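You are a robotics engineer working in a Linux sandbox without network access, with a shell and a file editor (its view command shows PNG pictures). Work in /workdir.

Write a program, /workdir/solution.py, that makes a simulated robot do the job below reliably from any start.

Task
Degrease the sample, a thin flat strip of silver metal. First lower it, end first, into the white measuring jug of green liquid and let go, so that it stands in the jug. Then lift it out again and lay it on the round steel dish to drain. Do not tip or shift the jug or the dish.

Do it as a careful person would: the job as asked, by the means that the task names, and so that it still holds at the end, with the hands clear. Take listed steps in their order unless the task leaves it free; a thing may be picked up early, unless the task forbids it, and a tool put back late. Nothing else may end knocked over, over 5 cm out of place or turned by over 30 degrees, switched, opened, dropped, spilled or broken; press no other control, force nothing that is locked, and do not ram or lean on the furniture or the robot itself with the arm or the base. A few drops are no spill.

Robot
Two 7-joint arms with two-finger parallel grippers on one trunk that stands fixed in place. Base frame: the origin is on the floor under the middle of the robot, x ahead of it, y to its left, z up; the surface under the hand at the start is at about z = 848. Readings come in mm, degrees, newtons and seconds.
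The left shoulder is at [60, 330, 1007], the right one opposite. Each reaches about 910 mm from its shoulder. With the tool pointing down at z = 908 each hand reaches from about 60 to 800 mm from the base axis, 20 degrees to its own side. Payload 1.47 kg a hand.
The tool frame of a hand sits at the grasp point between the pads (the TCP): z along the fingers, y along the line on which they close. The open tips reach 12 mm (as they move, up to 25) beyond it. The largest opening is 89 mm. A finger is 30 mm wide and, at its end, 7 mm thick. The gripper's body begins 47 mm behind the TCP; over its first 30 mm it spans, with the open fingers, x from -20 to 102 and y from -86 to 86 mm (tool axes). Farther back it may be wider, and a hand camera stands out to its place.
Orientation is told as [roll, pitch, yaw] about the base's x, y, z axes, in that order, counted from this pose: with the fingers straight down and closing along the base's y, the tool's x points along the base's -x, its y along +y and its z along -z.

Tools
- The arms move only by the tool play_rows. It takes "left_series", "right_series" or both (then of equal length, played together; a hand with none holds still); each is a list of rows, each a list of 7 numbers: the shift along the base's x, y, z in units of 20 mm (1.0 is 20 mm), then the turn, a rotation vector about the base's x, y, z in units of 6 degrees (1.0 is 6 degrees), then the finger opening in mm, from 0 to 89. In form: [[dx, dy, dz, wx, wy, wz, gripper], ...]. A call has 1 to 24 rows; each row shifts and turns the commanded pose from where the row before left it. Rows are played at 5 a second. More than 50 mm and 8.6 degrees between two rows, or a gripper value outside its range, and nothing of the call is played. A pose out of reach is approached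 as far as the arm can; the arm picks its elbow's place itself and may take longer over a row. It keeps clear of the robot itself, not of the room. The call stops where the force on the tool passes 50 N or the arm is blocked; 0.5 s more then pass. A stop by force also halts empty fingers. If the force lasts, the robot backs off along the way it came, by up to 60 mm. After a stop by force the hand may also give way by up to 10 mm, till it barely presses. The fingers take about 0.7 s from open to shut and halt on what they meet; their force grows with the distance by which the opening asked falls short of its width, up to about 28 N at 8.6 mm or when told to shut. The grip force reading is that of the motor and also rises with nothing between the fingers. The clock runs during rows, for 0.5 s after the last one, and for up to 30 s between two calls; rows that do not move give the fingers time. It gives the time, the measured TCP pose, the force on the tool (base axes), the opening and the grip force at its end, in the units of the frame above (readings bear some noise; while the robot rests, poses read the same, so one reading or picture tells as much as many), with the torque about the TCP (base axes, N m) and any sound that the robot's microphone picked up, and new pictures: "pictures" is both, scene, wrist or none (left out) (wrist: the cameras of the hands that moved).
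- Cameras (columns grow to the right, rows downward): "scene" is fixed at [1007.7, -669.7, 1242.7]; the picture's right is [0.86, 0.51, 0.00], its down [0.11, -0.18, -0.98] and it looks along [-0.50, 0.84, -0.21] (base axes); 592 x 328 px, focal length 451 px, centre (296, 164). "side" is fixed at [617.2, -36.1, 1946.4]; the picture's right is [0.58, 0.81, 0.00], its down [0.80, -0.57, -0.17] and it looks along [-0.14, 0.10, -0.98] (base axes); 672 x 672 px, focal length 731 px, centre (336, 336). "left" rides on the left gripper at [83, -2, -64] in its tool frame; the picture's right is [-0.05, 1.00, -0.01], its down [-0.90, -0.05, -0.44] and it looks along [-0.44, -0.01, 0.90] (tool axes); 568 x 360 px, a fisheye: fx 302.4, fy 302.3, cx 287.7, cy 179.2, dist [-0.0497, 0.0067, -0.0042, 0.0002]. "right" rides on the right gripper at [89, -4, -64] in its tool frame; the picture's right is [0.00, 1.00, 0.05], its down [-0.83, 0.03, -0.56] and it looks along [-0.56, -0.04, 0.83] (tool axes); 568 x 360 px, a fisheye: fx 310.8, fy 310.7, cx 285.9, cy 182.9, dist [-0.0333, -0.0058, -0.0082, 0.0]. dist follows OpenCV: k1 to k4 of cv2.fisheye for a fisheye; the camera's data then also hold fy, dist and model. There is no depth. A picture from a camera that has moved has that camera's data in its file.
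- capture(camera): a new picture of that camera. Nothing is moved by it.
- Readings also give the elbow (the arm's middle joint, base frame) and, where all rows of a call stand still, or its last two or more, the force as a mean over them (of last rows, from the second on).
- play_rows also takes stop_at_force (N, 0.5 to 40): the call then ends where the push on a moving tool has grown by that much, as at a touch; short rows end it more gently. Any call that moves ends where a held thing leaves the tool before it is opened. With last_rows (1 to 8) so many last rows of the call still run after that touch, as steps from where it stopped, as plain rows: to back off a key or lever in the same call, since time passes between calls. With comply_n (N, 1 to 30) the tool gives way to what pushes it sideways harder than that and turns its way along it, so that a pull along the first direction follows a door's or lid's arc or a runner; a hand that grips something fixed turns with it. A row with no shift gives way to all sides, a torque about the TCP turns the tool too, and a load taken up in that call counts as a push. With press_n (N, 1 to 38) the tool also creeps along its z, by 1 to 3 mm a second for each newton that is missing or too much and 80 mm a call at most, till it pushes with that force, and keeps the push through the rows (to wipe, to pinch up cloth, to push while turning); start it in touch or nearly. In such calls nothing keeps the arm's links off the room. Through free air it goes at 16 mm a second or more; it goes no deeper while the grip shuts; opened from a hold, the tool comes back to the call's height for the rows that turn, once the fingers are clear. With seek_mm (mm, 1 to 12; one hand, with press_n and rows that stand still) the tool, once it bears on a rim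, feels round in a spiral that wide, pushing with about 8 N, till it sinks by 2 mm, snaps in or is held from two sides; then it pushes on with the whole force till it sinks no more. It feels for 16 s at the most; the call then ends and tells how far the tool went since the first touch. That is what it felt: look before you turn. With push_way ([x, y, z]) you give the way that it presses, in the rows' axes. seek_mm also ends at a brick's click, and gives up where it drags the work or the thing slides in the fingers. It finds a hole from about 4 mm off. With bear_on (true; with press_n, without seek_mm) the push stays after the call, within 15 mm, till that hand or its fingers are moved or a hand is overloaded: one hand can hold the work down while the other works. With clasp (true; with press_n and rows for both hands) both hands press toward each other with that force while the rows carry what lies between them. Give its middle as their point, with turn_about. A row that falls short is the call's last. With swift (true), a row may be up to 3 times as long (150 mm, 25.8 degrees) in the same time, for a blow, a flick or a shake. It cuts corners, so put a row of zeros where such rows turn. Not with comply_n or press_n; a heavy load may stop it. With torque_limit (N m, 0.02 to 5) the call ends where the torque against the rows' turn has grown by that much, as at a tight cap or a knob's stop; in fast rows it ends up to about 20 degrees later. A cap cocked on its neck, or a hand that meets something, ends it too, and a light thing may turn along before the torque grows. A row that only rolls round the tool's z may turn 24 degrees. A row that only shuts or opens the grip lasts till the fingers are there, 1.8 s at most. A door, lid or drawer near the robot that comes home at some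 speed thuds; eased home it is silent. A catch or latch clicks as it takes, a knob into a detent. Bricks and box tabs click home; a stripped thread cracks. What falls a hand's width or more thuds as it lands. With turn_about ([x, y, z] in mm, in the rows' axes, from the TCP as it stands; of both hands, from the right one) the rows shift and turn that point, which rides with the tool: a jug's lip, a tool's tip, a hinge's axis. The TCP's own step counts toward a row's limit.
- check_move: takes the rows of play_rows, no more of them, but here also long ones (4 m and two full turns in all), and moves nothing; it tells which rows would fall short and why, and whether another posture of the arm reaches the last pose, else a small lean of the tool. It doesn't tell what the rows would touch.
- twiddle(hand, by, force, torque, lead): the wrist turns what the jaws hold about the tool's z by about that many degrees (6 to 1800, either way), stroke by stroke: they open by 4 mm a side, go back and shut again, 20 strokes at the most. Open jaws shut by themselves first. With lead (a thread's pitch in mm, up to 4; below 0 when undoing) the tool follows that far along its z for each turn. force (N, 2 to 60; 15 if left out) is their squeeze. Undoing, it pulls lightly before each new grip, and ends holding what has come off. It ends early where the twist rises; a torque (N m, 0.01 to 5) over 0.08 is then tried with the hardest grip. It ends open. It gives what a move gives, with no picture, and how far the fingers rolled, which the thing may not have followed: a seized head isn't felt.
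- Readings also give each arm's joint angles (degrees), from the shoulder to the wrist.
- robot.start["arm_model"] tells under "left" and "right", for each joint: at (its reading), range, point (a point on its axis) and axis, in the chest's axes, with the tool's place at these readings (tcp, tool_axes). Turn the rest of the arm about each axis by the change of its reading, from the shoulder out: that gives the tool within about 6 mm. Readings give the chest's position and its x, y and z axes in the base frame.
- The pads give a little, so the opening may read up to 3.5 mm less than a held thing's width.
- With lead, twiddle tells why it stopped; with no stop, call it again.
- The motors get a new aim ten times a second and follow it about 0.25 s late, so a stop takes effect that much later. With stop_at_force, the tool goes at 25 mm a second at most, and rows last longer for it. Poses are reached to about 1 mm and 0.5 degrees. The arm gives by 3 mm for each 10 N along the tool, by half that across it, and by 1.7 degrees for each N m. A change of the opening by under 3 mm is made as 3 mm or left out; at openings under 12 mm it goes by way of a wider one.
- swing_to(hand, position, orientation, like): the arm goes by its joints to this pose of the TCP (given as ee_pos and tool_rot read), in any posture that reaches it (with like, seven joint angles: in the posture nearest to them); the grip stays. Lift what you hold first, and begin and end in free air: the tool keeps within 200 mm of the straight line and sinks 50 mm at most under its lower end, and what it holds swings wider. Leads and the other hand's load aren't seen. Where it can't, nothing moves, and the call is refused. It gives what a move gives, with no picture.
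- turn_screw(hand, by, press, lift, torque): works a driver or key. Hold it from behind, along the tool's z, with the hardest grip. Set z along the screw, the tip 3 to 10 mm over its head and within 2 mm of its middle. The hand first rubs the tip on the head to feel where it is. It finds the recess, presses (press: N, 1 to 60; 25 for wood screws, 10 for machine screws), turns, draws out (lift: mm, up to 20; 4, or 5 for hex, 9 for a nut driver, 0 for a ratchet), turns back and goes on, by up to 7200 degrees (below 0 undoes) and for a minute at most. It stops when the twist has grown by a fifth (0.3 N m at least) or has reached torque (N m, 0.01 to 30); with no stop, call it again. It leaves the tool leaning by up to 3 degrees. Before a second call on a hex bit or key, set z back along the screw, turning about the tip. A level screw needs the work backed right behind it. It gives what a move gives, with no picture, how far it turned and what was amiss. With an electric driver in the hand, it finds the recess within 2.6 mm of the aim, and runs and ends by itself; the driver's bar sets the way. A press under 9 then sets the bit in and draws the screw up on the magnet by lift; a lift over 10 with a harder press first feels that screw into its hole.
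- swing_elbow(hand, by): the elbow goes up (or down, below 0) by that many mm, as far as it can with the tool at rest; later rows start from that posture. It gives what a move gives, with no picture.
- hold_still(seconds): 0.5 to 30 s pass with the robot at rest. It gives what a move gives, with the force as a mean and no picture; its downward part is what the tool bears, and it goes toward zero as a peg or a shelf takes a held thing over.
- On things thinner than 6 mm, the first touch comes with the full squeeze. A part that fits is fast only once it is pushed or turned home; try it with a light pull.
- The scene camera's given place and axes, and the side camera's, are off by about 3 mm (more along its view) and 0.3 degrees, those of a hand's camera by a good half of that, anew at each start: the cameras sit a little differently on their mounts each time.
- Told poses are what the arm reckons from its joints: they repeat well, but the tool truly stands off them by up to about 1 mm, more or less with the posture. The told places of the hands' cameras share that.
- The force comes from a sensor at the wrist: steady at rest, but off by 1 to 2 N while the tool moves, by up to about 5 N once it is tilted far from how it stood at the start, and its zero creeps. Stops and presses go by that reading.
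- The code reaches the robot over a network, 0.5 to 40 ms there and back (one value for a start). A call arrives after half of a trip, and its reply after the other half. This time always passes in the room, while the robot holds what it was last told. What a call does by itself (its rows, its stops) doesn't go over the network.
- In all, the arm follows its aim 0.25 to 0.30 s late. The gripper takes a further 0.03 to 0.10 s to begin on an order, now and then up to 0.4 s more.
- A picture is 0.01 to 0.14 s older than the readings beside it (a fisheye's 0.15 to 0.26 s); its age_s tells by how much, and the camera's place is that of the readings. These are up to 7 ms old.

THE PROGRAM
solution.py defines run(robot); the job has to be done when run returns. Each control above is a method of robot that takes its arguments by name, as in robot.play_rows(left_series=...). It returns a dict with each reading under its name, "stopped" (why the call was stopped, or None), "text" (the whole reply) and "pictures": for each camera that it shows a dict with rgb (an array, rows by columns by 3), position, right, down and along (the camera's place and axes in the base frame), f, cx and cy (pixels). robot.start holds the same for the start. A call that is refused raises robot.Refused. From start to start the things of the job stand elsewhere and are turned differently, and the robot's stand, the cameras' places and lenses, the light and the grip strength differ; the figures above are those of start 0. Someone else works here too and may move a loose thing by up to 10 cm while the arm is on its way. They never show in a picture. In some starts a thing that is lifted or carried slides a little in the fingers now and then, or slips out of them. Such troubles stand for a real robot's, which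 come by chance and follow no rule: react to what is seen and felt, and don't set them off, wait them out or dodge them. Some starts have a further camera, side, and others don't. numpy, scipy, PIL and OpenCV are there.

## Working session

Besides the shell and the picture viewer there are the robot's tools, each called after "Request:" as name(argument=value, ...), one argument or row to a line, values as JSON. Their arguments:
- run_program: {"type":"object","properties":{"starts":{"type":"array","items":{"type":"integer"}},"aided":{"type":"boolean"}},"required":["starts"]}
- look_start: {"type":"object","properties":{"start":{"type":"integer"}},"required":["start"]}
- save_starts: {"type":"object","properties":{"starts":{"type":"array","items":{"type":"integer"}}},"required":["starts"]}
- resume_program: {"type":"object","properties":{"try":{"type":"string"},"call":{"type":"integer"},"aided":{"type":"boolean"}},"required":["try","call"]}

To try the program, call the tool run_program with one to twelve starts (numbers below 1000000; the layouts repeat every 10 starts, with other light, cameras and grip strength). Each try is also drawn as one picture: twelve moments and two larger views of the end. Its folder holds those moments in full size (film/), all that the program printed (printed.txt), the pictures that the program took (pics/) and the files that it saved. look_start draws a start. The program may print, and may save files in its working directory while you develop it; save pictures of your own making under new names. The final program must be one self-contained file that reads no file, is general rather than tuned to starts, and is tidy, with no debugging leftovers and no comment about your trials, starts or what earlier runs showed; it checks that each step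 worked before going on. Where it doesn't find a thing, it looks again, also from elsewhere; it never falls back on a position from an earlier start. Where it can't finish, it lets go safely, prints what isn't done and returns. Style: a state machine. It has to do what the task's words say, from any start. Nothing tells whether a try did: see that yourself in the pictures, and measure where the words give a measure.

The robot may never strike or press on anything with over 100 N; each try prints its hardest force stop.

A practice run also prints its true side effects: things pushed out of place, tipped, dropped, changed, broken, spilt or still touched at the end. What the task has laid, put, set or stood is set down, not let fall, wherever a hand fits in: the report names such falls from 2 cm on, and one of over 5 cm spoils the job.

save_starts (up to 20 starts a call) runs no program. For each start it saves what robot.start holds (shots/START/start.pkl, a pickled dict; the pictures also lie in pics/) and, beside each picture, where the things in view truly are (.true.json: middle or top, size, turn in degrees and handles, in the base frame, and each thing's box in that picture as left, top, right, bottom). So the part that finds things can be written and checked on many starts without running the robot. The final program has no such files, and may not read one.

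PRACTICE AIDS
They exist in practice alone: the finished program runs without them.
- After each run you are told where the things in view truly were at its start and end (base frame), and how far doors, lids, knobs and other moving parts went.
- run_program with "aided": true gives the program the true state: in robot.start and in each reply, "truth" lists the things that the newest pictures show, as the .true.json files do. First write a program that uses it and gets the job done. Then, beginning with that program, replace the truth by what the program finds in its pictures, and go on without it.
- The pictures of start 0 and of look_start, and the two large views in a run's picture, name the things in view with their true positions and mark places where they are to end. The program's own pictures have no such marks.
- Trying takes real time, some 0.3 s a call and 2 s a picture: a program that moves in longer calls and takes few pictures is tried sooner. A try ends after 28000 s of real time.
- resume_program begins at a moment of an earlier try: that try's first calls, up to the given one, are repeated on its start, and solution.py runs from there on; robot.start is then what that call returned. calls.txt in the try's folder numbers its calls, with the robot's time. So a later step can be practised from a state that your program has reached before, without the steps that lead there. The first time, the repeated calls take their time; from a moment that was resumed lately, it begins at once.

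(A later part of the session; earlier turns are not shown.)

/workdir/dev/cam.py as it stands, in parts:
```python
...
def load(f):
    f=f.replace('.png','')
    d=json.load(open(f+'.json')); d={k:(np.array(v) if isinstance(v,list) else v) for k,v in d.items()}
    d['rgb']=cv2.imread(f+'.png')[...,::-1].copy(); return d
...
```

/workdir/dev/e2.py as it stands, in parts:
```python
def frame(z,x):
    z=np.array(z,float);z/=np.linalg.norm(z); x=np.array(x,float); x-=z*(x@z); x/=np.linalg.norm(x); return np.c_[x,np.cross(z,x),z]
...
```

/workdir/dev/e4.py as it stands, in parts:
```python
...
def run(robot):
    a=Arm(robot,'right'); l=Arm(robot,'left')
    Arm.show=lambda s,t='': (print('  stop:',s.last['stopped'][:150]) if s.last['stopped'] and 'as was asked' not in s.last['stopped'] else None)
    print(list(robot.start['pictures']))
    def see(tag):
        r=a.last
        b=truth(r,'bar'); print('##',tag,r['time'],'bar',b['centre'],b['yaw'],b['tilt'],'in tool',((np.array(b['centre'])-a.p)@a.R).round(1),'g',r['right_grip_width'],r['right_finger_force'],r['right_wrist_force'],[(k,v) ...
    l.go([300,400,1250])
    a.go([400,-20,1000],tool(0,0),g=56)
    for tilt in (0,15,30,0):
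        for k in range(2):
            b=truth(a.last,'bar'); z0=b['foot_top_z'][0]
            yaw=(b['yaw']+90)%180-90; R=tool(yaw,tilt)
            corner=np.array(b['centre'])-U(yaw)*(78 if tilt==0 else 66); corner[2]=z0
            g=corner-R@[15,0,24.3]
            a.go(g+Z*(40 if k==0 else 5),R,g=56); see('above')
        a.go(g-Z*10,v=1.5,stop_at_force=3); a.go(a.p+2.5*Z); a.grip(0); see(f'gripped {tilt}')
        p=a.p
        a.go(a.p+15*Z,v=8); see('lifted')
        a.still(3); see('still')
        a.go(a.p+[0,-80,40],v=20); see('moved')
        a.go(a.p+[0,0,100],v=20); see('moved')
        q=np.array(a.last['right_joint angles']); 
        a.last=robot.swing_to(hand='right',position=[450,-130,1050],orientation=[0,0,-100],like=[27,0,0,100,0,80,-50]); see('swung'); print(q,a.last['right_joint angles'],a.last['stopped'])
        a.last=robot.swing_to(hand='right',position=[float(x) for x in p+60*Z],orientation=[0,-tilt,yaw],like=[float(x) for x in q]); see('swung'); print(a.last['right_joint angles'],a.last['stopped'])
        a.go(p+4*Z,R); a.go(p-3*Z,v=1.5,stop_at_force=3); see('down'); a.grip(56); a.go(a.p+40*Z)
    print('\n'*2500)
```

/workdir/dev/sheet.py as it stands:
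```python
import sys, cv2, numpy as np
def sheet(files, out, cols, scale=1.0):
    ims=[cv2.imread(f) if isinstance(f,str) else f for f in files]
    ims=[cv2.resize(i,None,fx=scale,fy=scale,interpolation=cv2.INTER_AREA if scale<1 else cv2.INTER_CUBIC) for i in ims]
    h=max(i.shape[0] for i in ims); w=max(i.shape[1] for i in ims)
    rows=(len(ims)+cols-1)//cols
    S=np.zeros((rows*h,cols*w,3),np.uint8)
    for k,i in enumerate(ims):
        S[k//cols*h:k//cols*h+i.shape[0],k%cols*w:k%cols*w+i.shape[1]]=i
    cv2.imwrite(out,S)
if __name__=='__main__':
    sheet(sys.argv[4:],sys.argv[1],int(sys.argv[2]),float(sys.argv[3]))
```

```bash
cd /workdir
mkdir -p src; cat > src/1_geometry.py <<'E'
"""Degrease the sample: stand the metal strip in the jug, then lay it on the dish.

Lengths are in mm and angles in degrees, in the base frame. A pose is a 4 x 4 matrix.
"""
from dataclasses import dataclass, replace
from enum import Enum, auto
from itertools import product

import cv2
import numpy as np
from scipy.ndimage import gaussian_filter1d, maximum_filter
from scipy.spatial.transform import Rotation

# ---------------------------------------------------------------------------- geometry

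X, Y, Z = np.eye(3)


def sin(angle):
    return np.sin(np.radians(angle))


def cos(angle):
    return np.cos(np.radians(angle))


def wrap(angle):
    return (angle + 180) % 360 - 180


def norm(vectors):
    return np.linalg.norm(vectors, axis=-1)


def unit(vectors):
    return vectors / (norm(vectors)[..., None] + 1e-12)


def heading(azimuth):
    """The level unit vector(s) of that azimuth."""
    return np.stack([cos(azimuth), sin(azimuth), np.zeros(np.shape(azimuth))], -1)


def azimuth_of(vector):
    return np.degrees(np.arctan2(vector[1], vector[0]))


def shift(vector):
    pose = np.eye(4)
    pose[:3, 3] = vector
    return pose


def turn(axis, angle, point=(0, 0, 0)):
    """The pose(s) of a turn by the angle(s) about a unit axis through the point."""
    skew = np.array([[0, -axis[2], axis[1]], [axis[2], 0, -axis[0]], [-axis[1], axis[0], 0]])
    angle = np.asarray(angle, float)[..., None, None]
    pose = np.zeros(angle.shape[:-2] + (4, 4))
    pose[..., :3, :3] = np.eye(3) + sin(angle) * skew + (1 - cos(angle)) * (skew @ skew)
    pose[..., :3, 3] = point - pose[..., :3, :3] @ point
    pose[..., 3, 3] = 1
    return pose


def sloped(place, azimuth, rise):
    """A pose whose x axis climbs by `rise` toward `azimuth` and whose y axis is level."""
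    return shift(place) @ turn(Z, azimuth) @ turn(Y, -rise)


def inverse(pose):
    return np.linalg.inv(pose)


def place_of(pose):
    return pose[..., :3, 3]


def carry(pose, points):
    """Points of the pose's own frame, told in the frame that the pose is given in."""
    return (pose[..., :3, :3] @ np.asarray(points, float)[..., None])[..., 0] + place_of(pose)


def turn_between(first, second):
    return Rotation.from_matrix(second[:3, :3] @ first[:3, :3].T).as_rotvec(degrees=True)


@dataclass
class Boxes:
    """Boxes that are aligned with the axes of one pose."""
    pose: np.ndarray
    low: np.ndarray
    high: np.ndarray

    def corners(self):
        picks = np.array(list(product((False, True), repeat=3)))
        return carry(self.pose, np.where(picks, self.high[:, None], self.low[:, None]))

    def gaps(self, points):
        """For each box the distance to the nearest of the points; below zero if inside."""
        local = (points - place_of(self.pose)) @ self.pose[:3, :3]
        beyond = np.maximum(self.low[:, None] - local, local - self.high[:, None])
        return (norm(np.maximum(beyond, 0)) + np.minimum(beyond.max(-1), 0)).min(1, initial=1e3)

    def hides(self, eye, points):
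        start = (eye - place_of(self.pose)) @ self.pose[:3, :3]
        way = ((points - eye) @ self.pose[:3, :3])[..., None, :] + 1e-9
        first, second = (self.low - start) / way, (self.high - start) / way
        enter, leave = np.minimum(first, second).max(-1), np.maximum(first, second).min(-1)
        return ((0 < enter) & (enter < leave) & (enter < 0.995)).any(-1)


def box_outline(pose, size, counts, eye):
    """Points on a box's edges, the edges' directions there, and which of them face the eye."""
    half = np.asarray(size) / 2
    local_eye = (eye - place_of(pose)) @ pose[:3, :3]
    points, tangents, facing = [], [], []
    for axis, first, second in product(range(3), (-1, 1), (-1, 1)):
        signs = np.roll([0.0, first, second], axis)
        edge = np.tile(signs, (counts[axis], 1))
        edge[:, axis] = np.linspace(-0.92, 0.92, counts[axis])
        points.append(edge * half)
        tangents.append(np.tile(pose[:3, axis], (counts[axis], 1)))
        facing.append(np.full(counts[axis], (signs * local_eye > half).any()))
    return carry(pose, np.vstack(points)), np.vstack(tangents), np.concatenate(facing)


def joined(outlines):
    return tuple(np.concatenate(part) for part in zip(*outlines))


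# ---------------------------------------------------------------------------- the things

@dataclass
class Strip:
    """The sample. Its pose lies at its middle, with x along it and z across its faces."""
    pose: np.ndarray
    length: float = 140.0
    width: float = 40.0
    thickness: float = 6.0

    @property
    def size(self):
        return np.array([self.length, self.width, self.thickness])

    @property
    def centre(self):
        return place_of(self.pose)

    def at(self, pose):
        return replace(self, pose=pose)

    def boxes(self):
        return Boxes(self.pose, -self.size[None] / 2, self.size[None] / 2)

    def outline(self, eye):
        return box_outline(self.pose, self.size, (36, 16, 0), eye)

    def surface(self):
        return np.vstack([self.outline(Z)[0], self.boxes().corners()[0]])

    def hides(self, eye, points):
        return self.boxes().hides(eye, points)


@dataclass
class Vessel:
    """A round open vessel with a straight, flaring wall; `foot` is where its axis meets the table."""
    foot: np.ndarray
    radius: float
    height: float
    wall: float
    floor: float
    taper: float

    @property
    def centre(self):
        return self.foot + self.height * Z

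    @property
    def mouth(self):
        return self.radius - self.wall

    @property
    def floor_radius(self):
        return self.mouth * self.taper

    def ring(self, radius, height, count):
        angles = np.arange(count) * 360 / count
        return self.foot + radius * heading(angles) + height * Z, heading(angles + 90)

    def rings(self):
        return [(self.radius, self.height - 0.7, 90), (self.mouth, self.height - 0.7, 45)]

    def outline(self, eye):
        points, tangents = joined(self.ring(*ring) for ring in self.rings())
        return points, tangents, ~self.hides(eye, points)

    def surface(self):
        rings = [(self.radius, self.height, 100), (self.mouth, self.height, 100)]
        rings += [(self.radius * (self.taper + (1 - self.taper) * part), self.height * part, 36)
                  for part in (0.3, 0.5, 0.7, 0.87)]
        return np.vstack([self.ring(*ring)[0] for ring in rings])

    def hides(self, eye, points):
        """Whether the line of sight to each point crosses the wall below the rim."""
        local, way = points - self.foot, eye - points
        to_rim = np.clip((self.height - local[..., 2]) / np.maximum(way[..., 2], 1e-3), 0, 1)
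        steps = to_rim[..., None] * np.linspace(0.1, 1, 8)
        line = local[..., None, :] + steps[..., None] * way[..., None, :]
        bore = np.interp(line[..., 2], (self.floor, self.height), (self.floor_radius, self.mouth))
        inside = norm(line[..., :2]) < bore + self.wall / 2
        on_floor = norm(local[..., :2]) < self.floor_radius + 1
        return (inside.any(-1) | on_floor) & ~inside.all(-1) & (local[..., 2] < self.height - 2)


@dataclass
class Dish(Vessel):
    radius: float = 74.0
    height: float = 42.0
    wall: float = 2.5
    floor: float = 14.0
    taper: float = 0.86

    def rings(self):
        return super().rings() + [(self.floor_radius, self.floor, 45)]


@dataclass
class Jug(Vessel):
    radius: float = 48.0
    height: float = 110.0
    wall: float = 3.0
    floor: float = 4.0
    taper: float = 0.85
    handle: float | None = None

    def handle_outline(self, eye):
        """The two outer edges of the handle."""
        bends = np.array([(1.1, 0.95), (1.35, 0.94), (1.6, 0.87), (1.72, 0.76), (1.7, 0.4), (1.3, 0.25)])
        along = np.linspace(0, len(bends) - 1, 26)
        out, up = (np.interp(along, range(len(bends)), column)[:, None] for column in bends.T)
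        spine = self.foot + out * self.radius * heading(self.handle) + up * self.height * Z
        points = np.vstack([spine + side * heading(self.handle + 90) for side in (-5, 5)])
        return points, np.tile(unit(np.gradient(spine, axis=0)), (2, 1)), ~self.hides(eye, points)

    def surface(self):
        handles = range(0, 360, 20) if self.handle is None else [self.handle]
        return np.vstack([super().surface()]
                         + [replace(self, handle=way).handle_outline(Z)[0] for way in handles])


E
cat > src/2_vision.py <<'E'
# ---------------------------------------------------------------------------- vision

SEARCH_AREA = ((200, 1050), (-600, 600))
EDGE_WINDOW = 40


class View:
    """One picture, with its camera and the bodies that may stand in the way in it."""

    def __init__(self, picture, blockers=()):
        self.picture, self.blockers = picture, list(blockers)
        self.eye = np.array(picture["position"], float)
        self.axes = np.array([picture["right"], picture["down"], picture["along"]], float).T
        smooth = cv2.GaussianBlur(np.asarray(picture["rgb"], np.float32), (0, 0), 0.7)
        red, green, blue = cv2.split(np.log(smooth + 12))
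        self.tones = cv2.merge([(red + green + blue) / 3, 1.5 * (red - green), 1.2 * (green - blue)])

    def project(self, points):
        local, lens = (points - self.eye) @ self.axes, self.picture
        if lens.get("model") == "fisheye":
            aside = norm(local[..., :2]) + 1e-9
            angle = np.minimum(np.arctan2(aside, local[..., 2]), 1.4)
            scale = angle * np.polyval([*lens["dist"][::-1], 1], angle ** 2) / aside
        else:
            scale = 1 / np.maximum(local[..., 2], 1)
        focal = np.array([lens["f"], lens.get("fy", lens["f"])])
        return local[..., :2] * scale[..., None] * focal + (lens["cx"] - 0.5, lens["cy"] - 0.5)

    def sees(self, points):
        pixels, size = self.project(points), np.array(self.tones.shape[1::-1])
        seen = ((pixels > 3) & (pixels < size - 4)).all(-1)
        seen &= unit(points - self.eye) @ self.axes[:, 2] > cos(56)
        for blocker in self.blockers:
            seen &= ~blocker.hides(self.eye, points)
        return seen

    def sample(self, pixels):
        return cv2.remap(self.tones, pixels.astype(np.float32), None, cv2.INTER_LINEAR,
                         borderMode=cv2.BORDER_REPLICATE)

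    def across(self, points, tangents):
        """The pixels of outline points and the outline's normals in the picture."""
        pixels = self.project(points)
        along = unit(self.project(points + tangents) - pixels)
        return pixels, along[:, ::-1] * (1, -1)

    def edges(self, pixels, normals, window):
        """How clearly an edge runs along the outline at each whole pixel's offset from it."""
        line = pixels[:, None] + np.arange(-window - 1, window + 2)[:, None] * normals[:, None]
        aside = 2 * (normals[:, ::-1] * (1, -1))[:, None]
        tones = sum(self.sample(line + side * aside) for side in (-1, 0, 1)) / 3
        step = norm(tones[:, 2:] - tones[:, :-2])
        around = gaussian_filter1d(step, 3.5, axis=1)
        return (step - around) / (around + 0.06)

    def from_above(self, grid):
        """The picture laid on a level grid of points, and where that is in sight."""
        seen = cv2.resize(self.sees(grid[::5, ::5]).astype(np.float32), grid.shape[1::-1])
        return self.sample(self.project(grid)), cv2.erode(seen, np.ones((7, 7)))


def level_grid(height, step):
    xs, ys = (np.arange(*span, step, dtype=float) for span in SEARCH_AREA)
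    return np.stack([*np.meshgrid(xs, ys), np.full((len(ys), len(xs)), height)], -1)


def table_height(views, around):
    """The height of the plane on which the pictures' textures agree best."""
    def agreement(height):
        patterns = []
        for view in views:
            tones, seen = view.from_above(level_grid(height, 3))
            detail = cv2.GaussianBlur(tones[..., 0], (0, 0), 1) - cv2.GaussianBlur(tones[..., 0], (0, 0), 4)
            patterns.append(seen * detail / np.sqrt(cv2.GaussianBlur(detail ** 2, (0, 0), 5) + 1e-4))
        return (sum(patterns) ** 2 - sum(pattern ** 2 for pattern in patterns)).mean()

    rough = max(around + np.arange(-120, 121, 8), key=agreement)
    return max(rough + np.arange(-6, 7, 1.0), key=agreement)


def edge_field(views, grid):
    """Edge directions on the grid as doubled angles, averaged over the views."""
    field, weight = 0, 0
    for view in views:
        tones, seen = view.from_above(grid)
        tones = cv2.GaussianBlur(tones, (0, 0), 0.8)
        slope = np.gradient(tones, axis=1) + 1j * np.gradient(tones, axis=0)
        field = field + seen * (slope ** 2).sum(-1) / ((abs(slope) ** 2).sum(-1) + 0.05 ** 2)
        weight = weight + seen
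    return field / (weight + 0.4)


def match(field, points, tangents, step):
    """How well the edges follow a level outline, for each place of its middle on the grid."""
    reach = int(norm(points[:, :2]).max() / step) + 2
    kernel = np.zeros((2 * reach + 1, 2 * reach + 1), complex)
    columns, rows = (np.round(points[:, :2] / step).astype(int) + reach).T
    np.add.at(kernel, (rows, columns), -(tangents[:, 0] + 1j * tangents[:, 1]) ** 2 / len(points))
    parts = [cv2.filter2D(part(field).astype(np.float32), -1, part(kernel).astype(np.float32),
                          borderType=cv2.BORDER_CONSTANT) for part in (np.real, np.imag)]
    return np.maximum(sum(parts), 0.01)


def peaks(score, count=3):
    rows, columns = np.nonzero((score == maximum_filter(score, 25)) & (score > 0.1))
    return sorted(zip(rows, columns), key=lambda cell: -score[cell])[:count]


def vessel_guesses(kind, views, table, step=2):
    """The likeliest places of a vessel of that kind, the best first."""
    model = kind(np.zeros(3))
    grid = level_grid(table + model.height, step)
    field, scores = edge_field(views, grid), []
    for scale in (0.93, 0.96, 0.99, 1.02, 1.05):
        quarters = zip(*(np.split(part, 4) for part in model.ring(scale * model.radius, 0, 160)))
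        scores.append(np.prod([match(field, *quarter, step) for quarter in quarters], 0) ** 0.25)
    return [kind(grid[cell] - model.height * Z) for cell in peaks(np.max(scores, 0))]


def strip_guesses(strip, views, table, step=2):
    """The likeliest poses of the strip lying flat at that height, the best first."""
    grid = level_grid(table + strip.thickness, step)
    field, scores = edge_field(views, grid), []
    azimuths, run = np.arange(0, 180, 3), np.linspace(-0.45, 0.45, 60)[:, None]
    for azimuth in azimuths:
        long, wide = strip.length * heading(azimuth), strip.width * heading(azimuth + 90)
        sides = [match(field, sign * out / 2 + run * along, np.tile(unit(along), (len(run), 1)), step)
                 for out, along in ((wide, long), (long, wide)) for sign in (-1, 1)]
        ends = [cv2.dilate(end, np.ones((3, 3))) for end in sides[2:]]
        scores.append((sides[0] * sides[1]) ** 0.3 * (ends[0] * ends[1]) ** 0.2)
    best = np.argmax(scores, 0)
    return [strip.at(sloped(grid[cell] - strip.thickness / 2 * Z, azimuths[best[cell]], 0))
            for cell in peaks(np.max(scores, 0))]


def support(outline, views, slack=1):
    """The share of an outline's visible points that lie on edges in the pictures."""
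    hits = []
    for view in views:
        points, tangents, facing = outline(view.eye)
        seen = facing & view.sees(points)
        if seen.any():
            edges = view.edges(*view.across(points[seen], tangents[seen]), slack + 8)
            hits += list(np.clip(edges[:, 8:-8].max(1) / 0.5, 0, 1))
    return sum(hits) / max(len(hits), 40)


def fit(build, spread, views, outline=lambda thing: thing.outline, rounds=4):
    """The thing build(change) whose outline lies best on the pictures' edges.

    `spread` tells by how much each number of the change is expected to differ from zero.
    """
    spread, random = np.array(spread, float), np.random.default_rng(0)
    best = np.zeros(len(spread))
    for width in 1.2 * 0.6 ** np.arange(rounds):
        shapes = [outline(build((best + nudge) * spread))
                  for nudge in (0, *0.01 * np.eye(len(spread)))]
        edges, rates = [], []
        for view in views:
            points, tangents, facing = shapes[0](view.eye)
            seen = facing & view.sees(points)
            if seen.any():
                pixels, normals = view.across(points[seen], tangents[seen])
                moved = np.array([view.project(shape(view.eye)[0][seen]) for shape in shapes[1:]])
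                rates.append(((moved - pixels) * normals).sum(-1) / 0.01)
                edges.append(view.edges(pixels, normals, EDGE_WINDOW))
        if not edges:
            break
        tries = [anneal(np.vstack(edges), np.hstack(rates), best, width * part, random)
                 for part in (1, 1, 0.5, 0.2, 0.05)]
        best = max(tries, key=lambda found: found[0])[1]
    return build(best * spread)


def anneal(edges, rates, start, width, random):
    """Cross-entropy search, given the edges across each point and how fast the points move."""
    def score(numbers, table):
        at = np.clip((numbers - start) @ rates + EDGE_WINDOW, 0, 2 * EDGE_WINDOW - 0.001)
        index = at.astype(int) + np.arange(len(table)) * table.shape[1]
        value = table.take(index) * (1 - at % 1) + table.take(index + 1) * (at % 1)
        return value.mean(-1) - 0.006 * (numbers ** 2).sum(-1)

    mean, scatter = start, width ** 2 * np.eye(len(start))
    for blur in (2, 1.5, 1.5, 1, 1, 0.7, 0.7, 0.5, 0.5, 0.5):
        drawn = random.multivariate_normal(mean, scatter, 400)
        table = gaussian_filter1d(np.maximum(edges, 0), blur, axis=1)
        elite = drawn[np.argsort(score(drawn, table))[-24:]]
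        mean, scatter = elite[-10:].mean(0), 0.1 * scatter + np.atleast_2d(np.cov(elite.T))
    return score(mean, np.maximum(edges, 0)), mean


def fit_vessel(vessel, views, reach, resize=False):
    """The vessel moved by up to about `reach`, and perhaps resized, to suit the pictures."""
    def build(change):
        moved = replace(vessel, foot=vessel.foot + (*change[:2], 0))
        if resize:
            moved.radius, moved.height = vessel.radius + change[2], vessel.height + change[3]
        return moved

    sizes = [0.04 * vessel.radius, 0.04 * vessel.height + 1] if resize else []
    return fit(build, [reach, reach, *sizes], views)


def fit_handle(jug, views):
    def turned(way):
        return replace(jug, handle=way)

    rough = max(range(0, 360, 2), key=lambda way: support(turned(way).handle_outline, views, 2))
    return turned(rough)


def fit_lying(strip, views, reach, resize=False):
    """The strip moved in its own plane, and perhaps resized, to suit the pictures."""
    def build(change):
        moved = strip.at(strip.pose @ shift((*change[:2], 0)) @ turn(Z, change[2]))
        if resize:
            moved.length, moved.width = strip.length + change[3], strip.width + change[4]
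            moved.pose = moved.pose @ shift(change[5] * Z)
        return moved

    sizes = [0.04 * strip.length, 0.04 * strip.width, 3] if resize else []
    return fit(build, [reach, reach, 3, *sizes], views)


E
cat > dev/build.sh <<'E'
#!/bin/bash
cd /workdir; cat src/[0-9]_*.py > dev/sol.py
if [ "$1" = dev ]; then cat dev/sol.py dev/hooks.py > solution.py; elif [ "$1" = final ]; then cp dev/sol.py solution.py; fi
E
chmod +x dev/build.sh; dev/build.sh
cat > dev/t1.py <<'E'
from sol import *
import pickle,json,time,sys
def tr(i):
    T={}
    import glob
    for f in glob.glob(f'../shots/{i}/pics/*.true.json'):
        for t in json.load(open(f))['things']: T[t['name'].split()[-1]]=t
    j=np.array(T['jug']['centre'])-18*heading(T['jug']['yaw'])
    return T,j
def fing(s,h):
    R=Rotation.from_euler('xyz',s[h+'_tool_rot'],degrees=True).as_matrix()@np.diag([-1,1,-1]); T=shift(s[h+'_ee_pos']); T[:3,:3]=R
    return Boxes(T,np.array([[-17,43,-60],[-17,-90,-60]]),np.array([[17,90,14],[17,-43,14]]))
if __name__=='__main__':
  for i in range(int(sys.argv[1]),int(sys.argv[2])):
    s=pickle.load(open(f'../shots/{i}/start.pkl','rb')); T,j=tr(i); t0=time.time()
    V=[View(s['pictures'][c],[fing(s,c)] if c!='scene' else []) for c in('left','right','scene')]
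    z=table_height(V[:2],850); t1=time.time()
    J=vessel_guesses(Jug,V,z); D=vessel_guesses(Dish,V,z); S=strip_guesses(Strip(np.eye(4)),V,z)
    print(i,z-T['jug']['foot_top_z'][0],[int(norm((g.foot-j)[:2])) for g in J],[int(norm((g.foot-T['dish']['centre'])[:2])) for g in D],[int(norm((g.centre-T['bar']['centre'])[:2])) for g in S],round(t1-t0,1),round(time.time()-t1,1))
E
cd dev; export OMP_NUM_THREADS=1; python3 t1.py 0 10 > o1 & python3 t1.py 10 20 > o2; wait; cat o1 o2
```

```text
0 2.0 [0, 237, 475] [4, 263, 448] [1, 530, 540] 1.1 5.9
1 -2.0 [2, 84, 227] [4, 269, 476] [1, 712, 295] 1.0 5.9
2 7.0 [5, 266, 338] [7, 315, 750] [2, 597, 760] 0.9 5.9
3 6.0 [4, 297, 156] [4, 393, 196] [3, 645, 609] 1.0 5.8
4 13.0 [15, 382, 135] [15, 21, 540] [8, 757, 70] 1.0 5.8
5 10.0 [286, 10, 553] [20, 560, 275] [9, 415, 415] 0.9 5.6
6 2.0 [3, 457, 484] [3, 255, 142] [2, 592, 635] 0.9 5.6
7 -7.0 [13, 443, 678] [6, 196, 412] [3, 116, 137] 0.9 5.8
8 1.0 [1, 401, 375] [1, 144, 501] [2, 317, 329] 1.0 5.8
9 2.0 [2, 528, 196] [6, 455, 142] [2, 532, 459] 0.9 5.6
10 9.0 [8, 195, 140] [13, 157, 190] [4, 576, 279] 1.1 5.9
11 3.0 [4, 427, 395] [6, 147, 669] [1, 707, 577] 1.0 5.9
12 1.0 [3, 196, 171] [3, 135, 65] [3, 87, 659] 1.0 5.9
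13 -5.0 [7, 143, 224] [2, 308, 388] [1, 102, 125] 0.9 5.8
14 -2.0 [9, 362, 182] [3, 179, 681] [2, 764, 679] 0.9 5.7
15 -2.0 [224, 7, 146] [2, 281, 547] [1, 337, 561] 0.9 5.6
16 3.0 [5, 439, 159] [1, 504, 204] [2, 573, 607] 0.9 5.7
17 8.0 [10, 757, 315] [10, 351, 455] [6, 332, 141] 1.0 5.8
18 -1.0 [6, 143, 165] [5, 142, 507] [2, 699, 765] 1.0 5.9
19 0.0 [1, 426, 492] [6, 775, 212] [2, 502, 627] 1.0 5.7
```

```bash
cd /workdir/dev; cat > t2.py <<'E'
from t1 import *
from sheet import sheet
def draw(view,outlines,s=3,crop=None,gamma=.5):
    im=cv2.resize(np.ascontiguousarray(view.picture['rgb'][...,::-1]),None,fx=s,fy=s,interpolation=cv2.INTER_CUBIC)
    im=(255*(im/255)**gamma).astype(np.uint8)
    for o,col in zip(outlines,[(0,255,0),(0,0,255),(255,255,0),(255,0,255)]):
        p,t,f=o(view.eye); f=f&view.sees(p)
        for u in (view.project(p[f])+.5)*s: cv2.circle(im,(int(u[0]),int(u[1])),1,col,-1)
    return im if crop is None else im[int(crop[1]*s):int(crop[3]*s),int(crop[0]*s):int(crop[2]*s)]
class F:
    def __init__(s,T,c): s.T=T; s.c=c
    def outline(s,eye):
        c=s.c
        return joined(box_outline(s.T@shift(c[:3])@shift((0,sg*(44.5+3.5),12.4-20)),(30,7,40),(14,4,14),eye) for sg in(-1,1))
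if __name__=='__main__':
  ims=[]
  for i in (0,5,10):
    s=pickle.load(open(f'../shots/{i}/start.pkl','rb'))
    for h in ('left','right'):
        v=View(s['pictures'][h]); T=fing(s,h).pose
        im=draw(v,[F(T,np.zeros(3)).outline],3,(80,200,540,360))
        ims.append(np.hstack([im[:,:450],im[:,-480:]]))
  sheet(ims,'a.png',2)
E
python3 t2.py
```

```text
(no output)
```

View /workdir/dev/a.png

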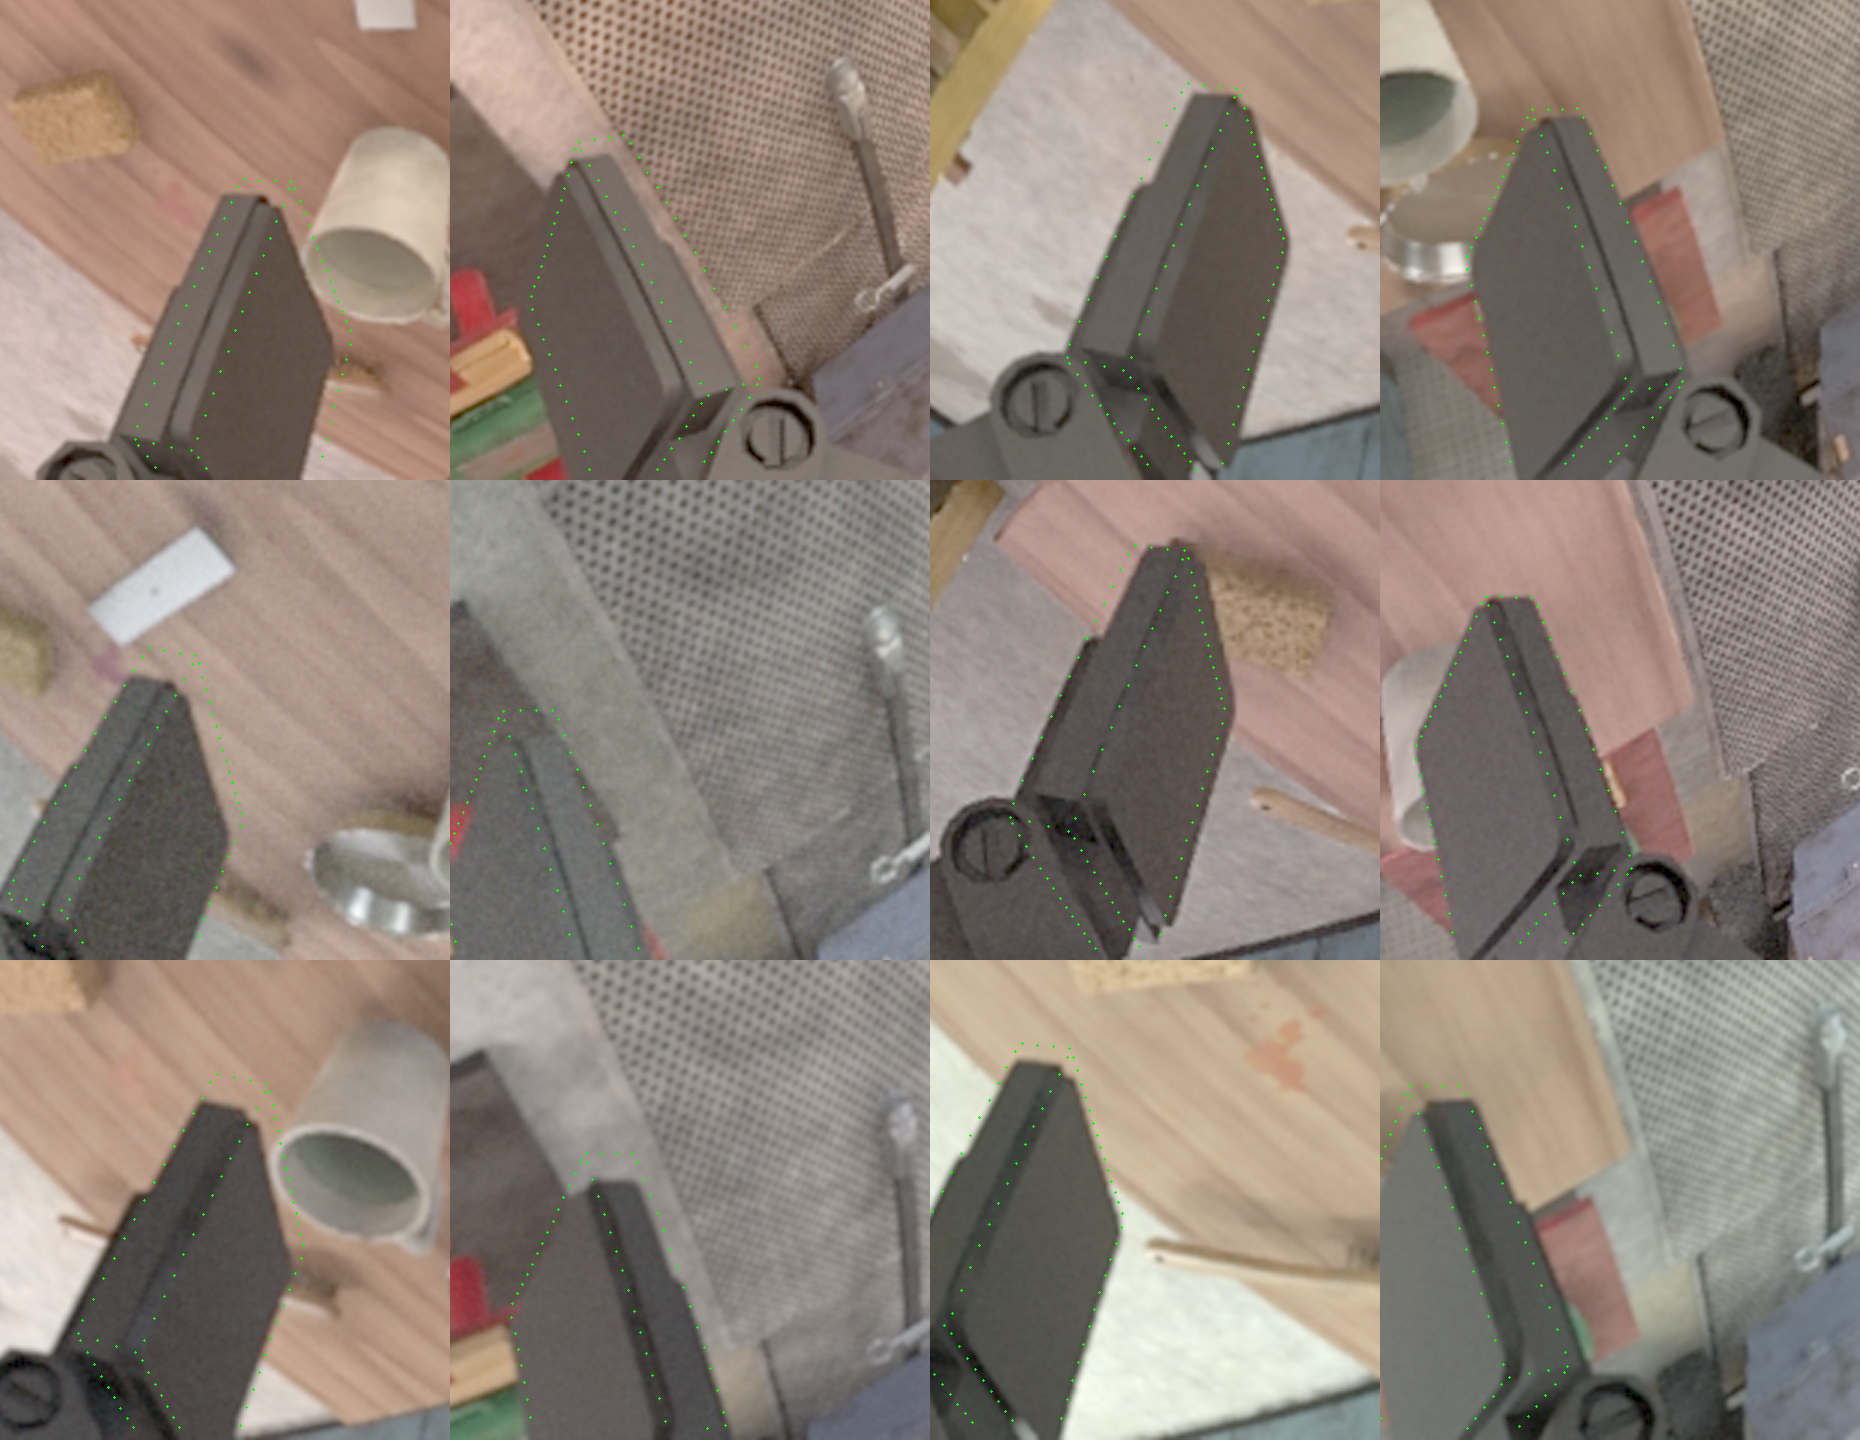

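```bash
cd /workdir/dev; cat > t3.py <<'E'
from t2 import *
def segs(s):
    t1,x2,x3,y4,y5=s
    return [((12,0,t1),(-12,0,t1),14),((x2,0,-3),(x2,0,-33),20),((x3,2.7,0),(x3,5.5,0),10),((x3,y4,-1),(x3,y4,-10),9),((x3,y5,-15),(x3,y5,-33),12)]
class G:
    def __init__(s,T,sh): s.T=T; s.sh=sh
    def outline(s,eye):
        P=[];Tn=[]
        for a,b,n in segs(s.sh):
            for sg in(-1,1):
                p=(np.linspace(a,b,n)+(0,44.5,12.4))*(1,sg,1); p=carry(s.T,p); P.append(p); Tn.append(unit(np.gradient(p,axis=0)))
        P=np.vstack(P); return P,np.vstack(Tn),np.ones(len(P),bool)
D=[]
for i in range(20):
    s=pickle.load(open(f'../shots/{i}/start.pkl','rb'))
    for h in ('left','right'): D.append((View(s['pictures'][h]),fing(s,h).pose))
sh=np.array([-.3,-15,15,6.2,7.3])
for it in range(4):
    C=[];S=[]
    for v,T in D:
        g=fit(lambda c:G(T@shift(c),sh),[2.5]*3,[v]); c=place_of(inverse(T)@g.T); C.append(c)
        g2=fit(lambda c:G(g.T,sh+c),[.6]*5,[v]); S.append(g2.sh)
    C=np.array(C);S=np.array(S); print(C.mean(0).round(2),C.std(0).round(2),np.median(S,0).round(2),S.std(0).round(2))
    sh=np.median(S,0)
print(C.round(1).tolist())
ims=[]
for (v,T),c in list(zip(D,C))[8:16]:
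    ims.append(draw(v,[G(T@shift(c),sh).outline],2,(60,200,540,360)))
sheet(ims,'a.png',2)
E
OMP_NUM_THREADS=1 python3 t3.py
```

```text
[ 0.5  -0.04 -2.06] [1.26 0.98 2.1 ] [  0.46 -15.    14.73   6.84   7.68] [0.43 0.33 0.4  0.33 0.33]
[ 0.32 -0.07 -2.18] [1.22 0.99 1.99] [  0.46 -15.    14.73   6.84   8.04] [0.11 0.21 0.09 0.16 0.28]
[ 0.21 -0.07 -2.12] [1.23 0.98 2.03] [  0.46 -15.    14.73   6.84   8.04] [0.08 0.11 0.08 0.17 0.25]
[ 0.21 -0.07 -2.12] [1.23 0.98 2.03] [  0.46 -15.    14.73   6.84   8.04] [0.08 0.11 0.08 0.17 0.25]
[[-0.9, -2.6, -1.7], [-0.5, 0.7, -0.5], [0.0, -0.5, -0.9], [-1.3, 0.3, 0.5], [-0.8, -1.3, -3.7], [0.4, 1.4, -3.2], [1.1, -0.8, -3.0], [1.4, 0.2, -2.6], [1.2, -0.4, -1.8], [0.3, 1.8, -1.4], [0.3, -0.2, -5.2], [-1.4, 0.7, 2.0], [-0.3, 0.6, -3.4], [0.9, 0.6, -2.0], [1.4, 0.6, -2.8], [-0.3, -0.2, -2.2], [4.5, 0.8, -4.8], [-2.7, 0.1, 1.4], [0.7, -0.3, 0.3], [-1.3, 1.4, -0.7], [-0.4, -0.7, -4.3], [0.3, 0.7, -2.9], [2.6, 0.7, -7.2], [0.2, -1.8, -0.4], [0.4, -0.6, -1.0], [-0.6, 0.9, -0.4], [-0.0, 1.2, -2.6], [-0.5, 0.3, -0.6], [0.1, 0.1, -4.3], [0.0, -0.9, -1.2], [0.8, -1.3, -6.6], [-0.8, -1.7, -1.4], [0.7, 0.3, -2.5], [-1.2, -0.5, 2.4], [1.1, 0.4, -3.7], [2.3, 0.5, -1.8], [1.1, -1.5, -2.4], [-0.7, 0.5, -2.3], [-0.1, -1.3, -3.1], [0.4, -1.1, -2.8]]
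```

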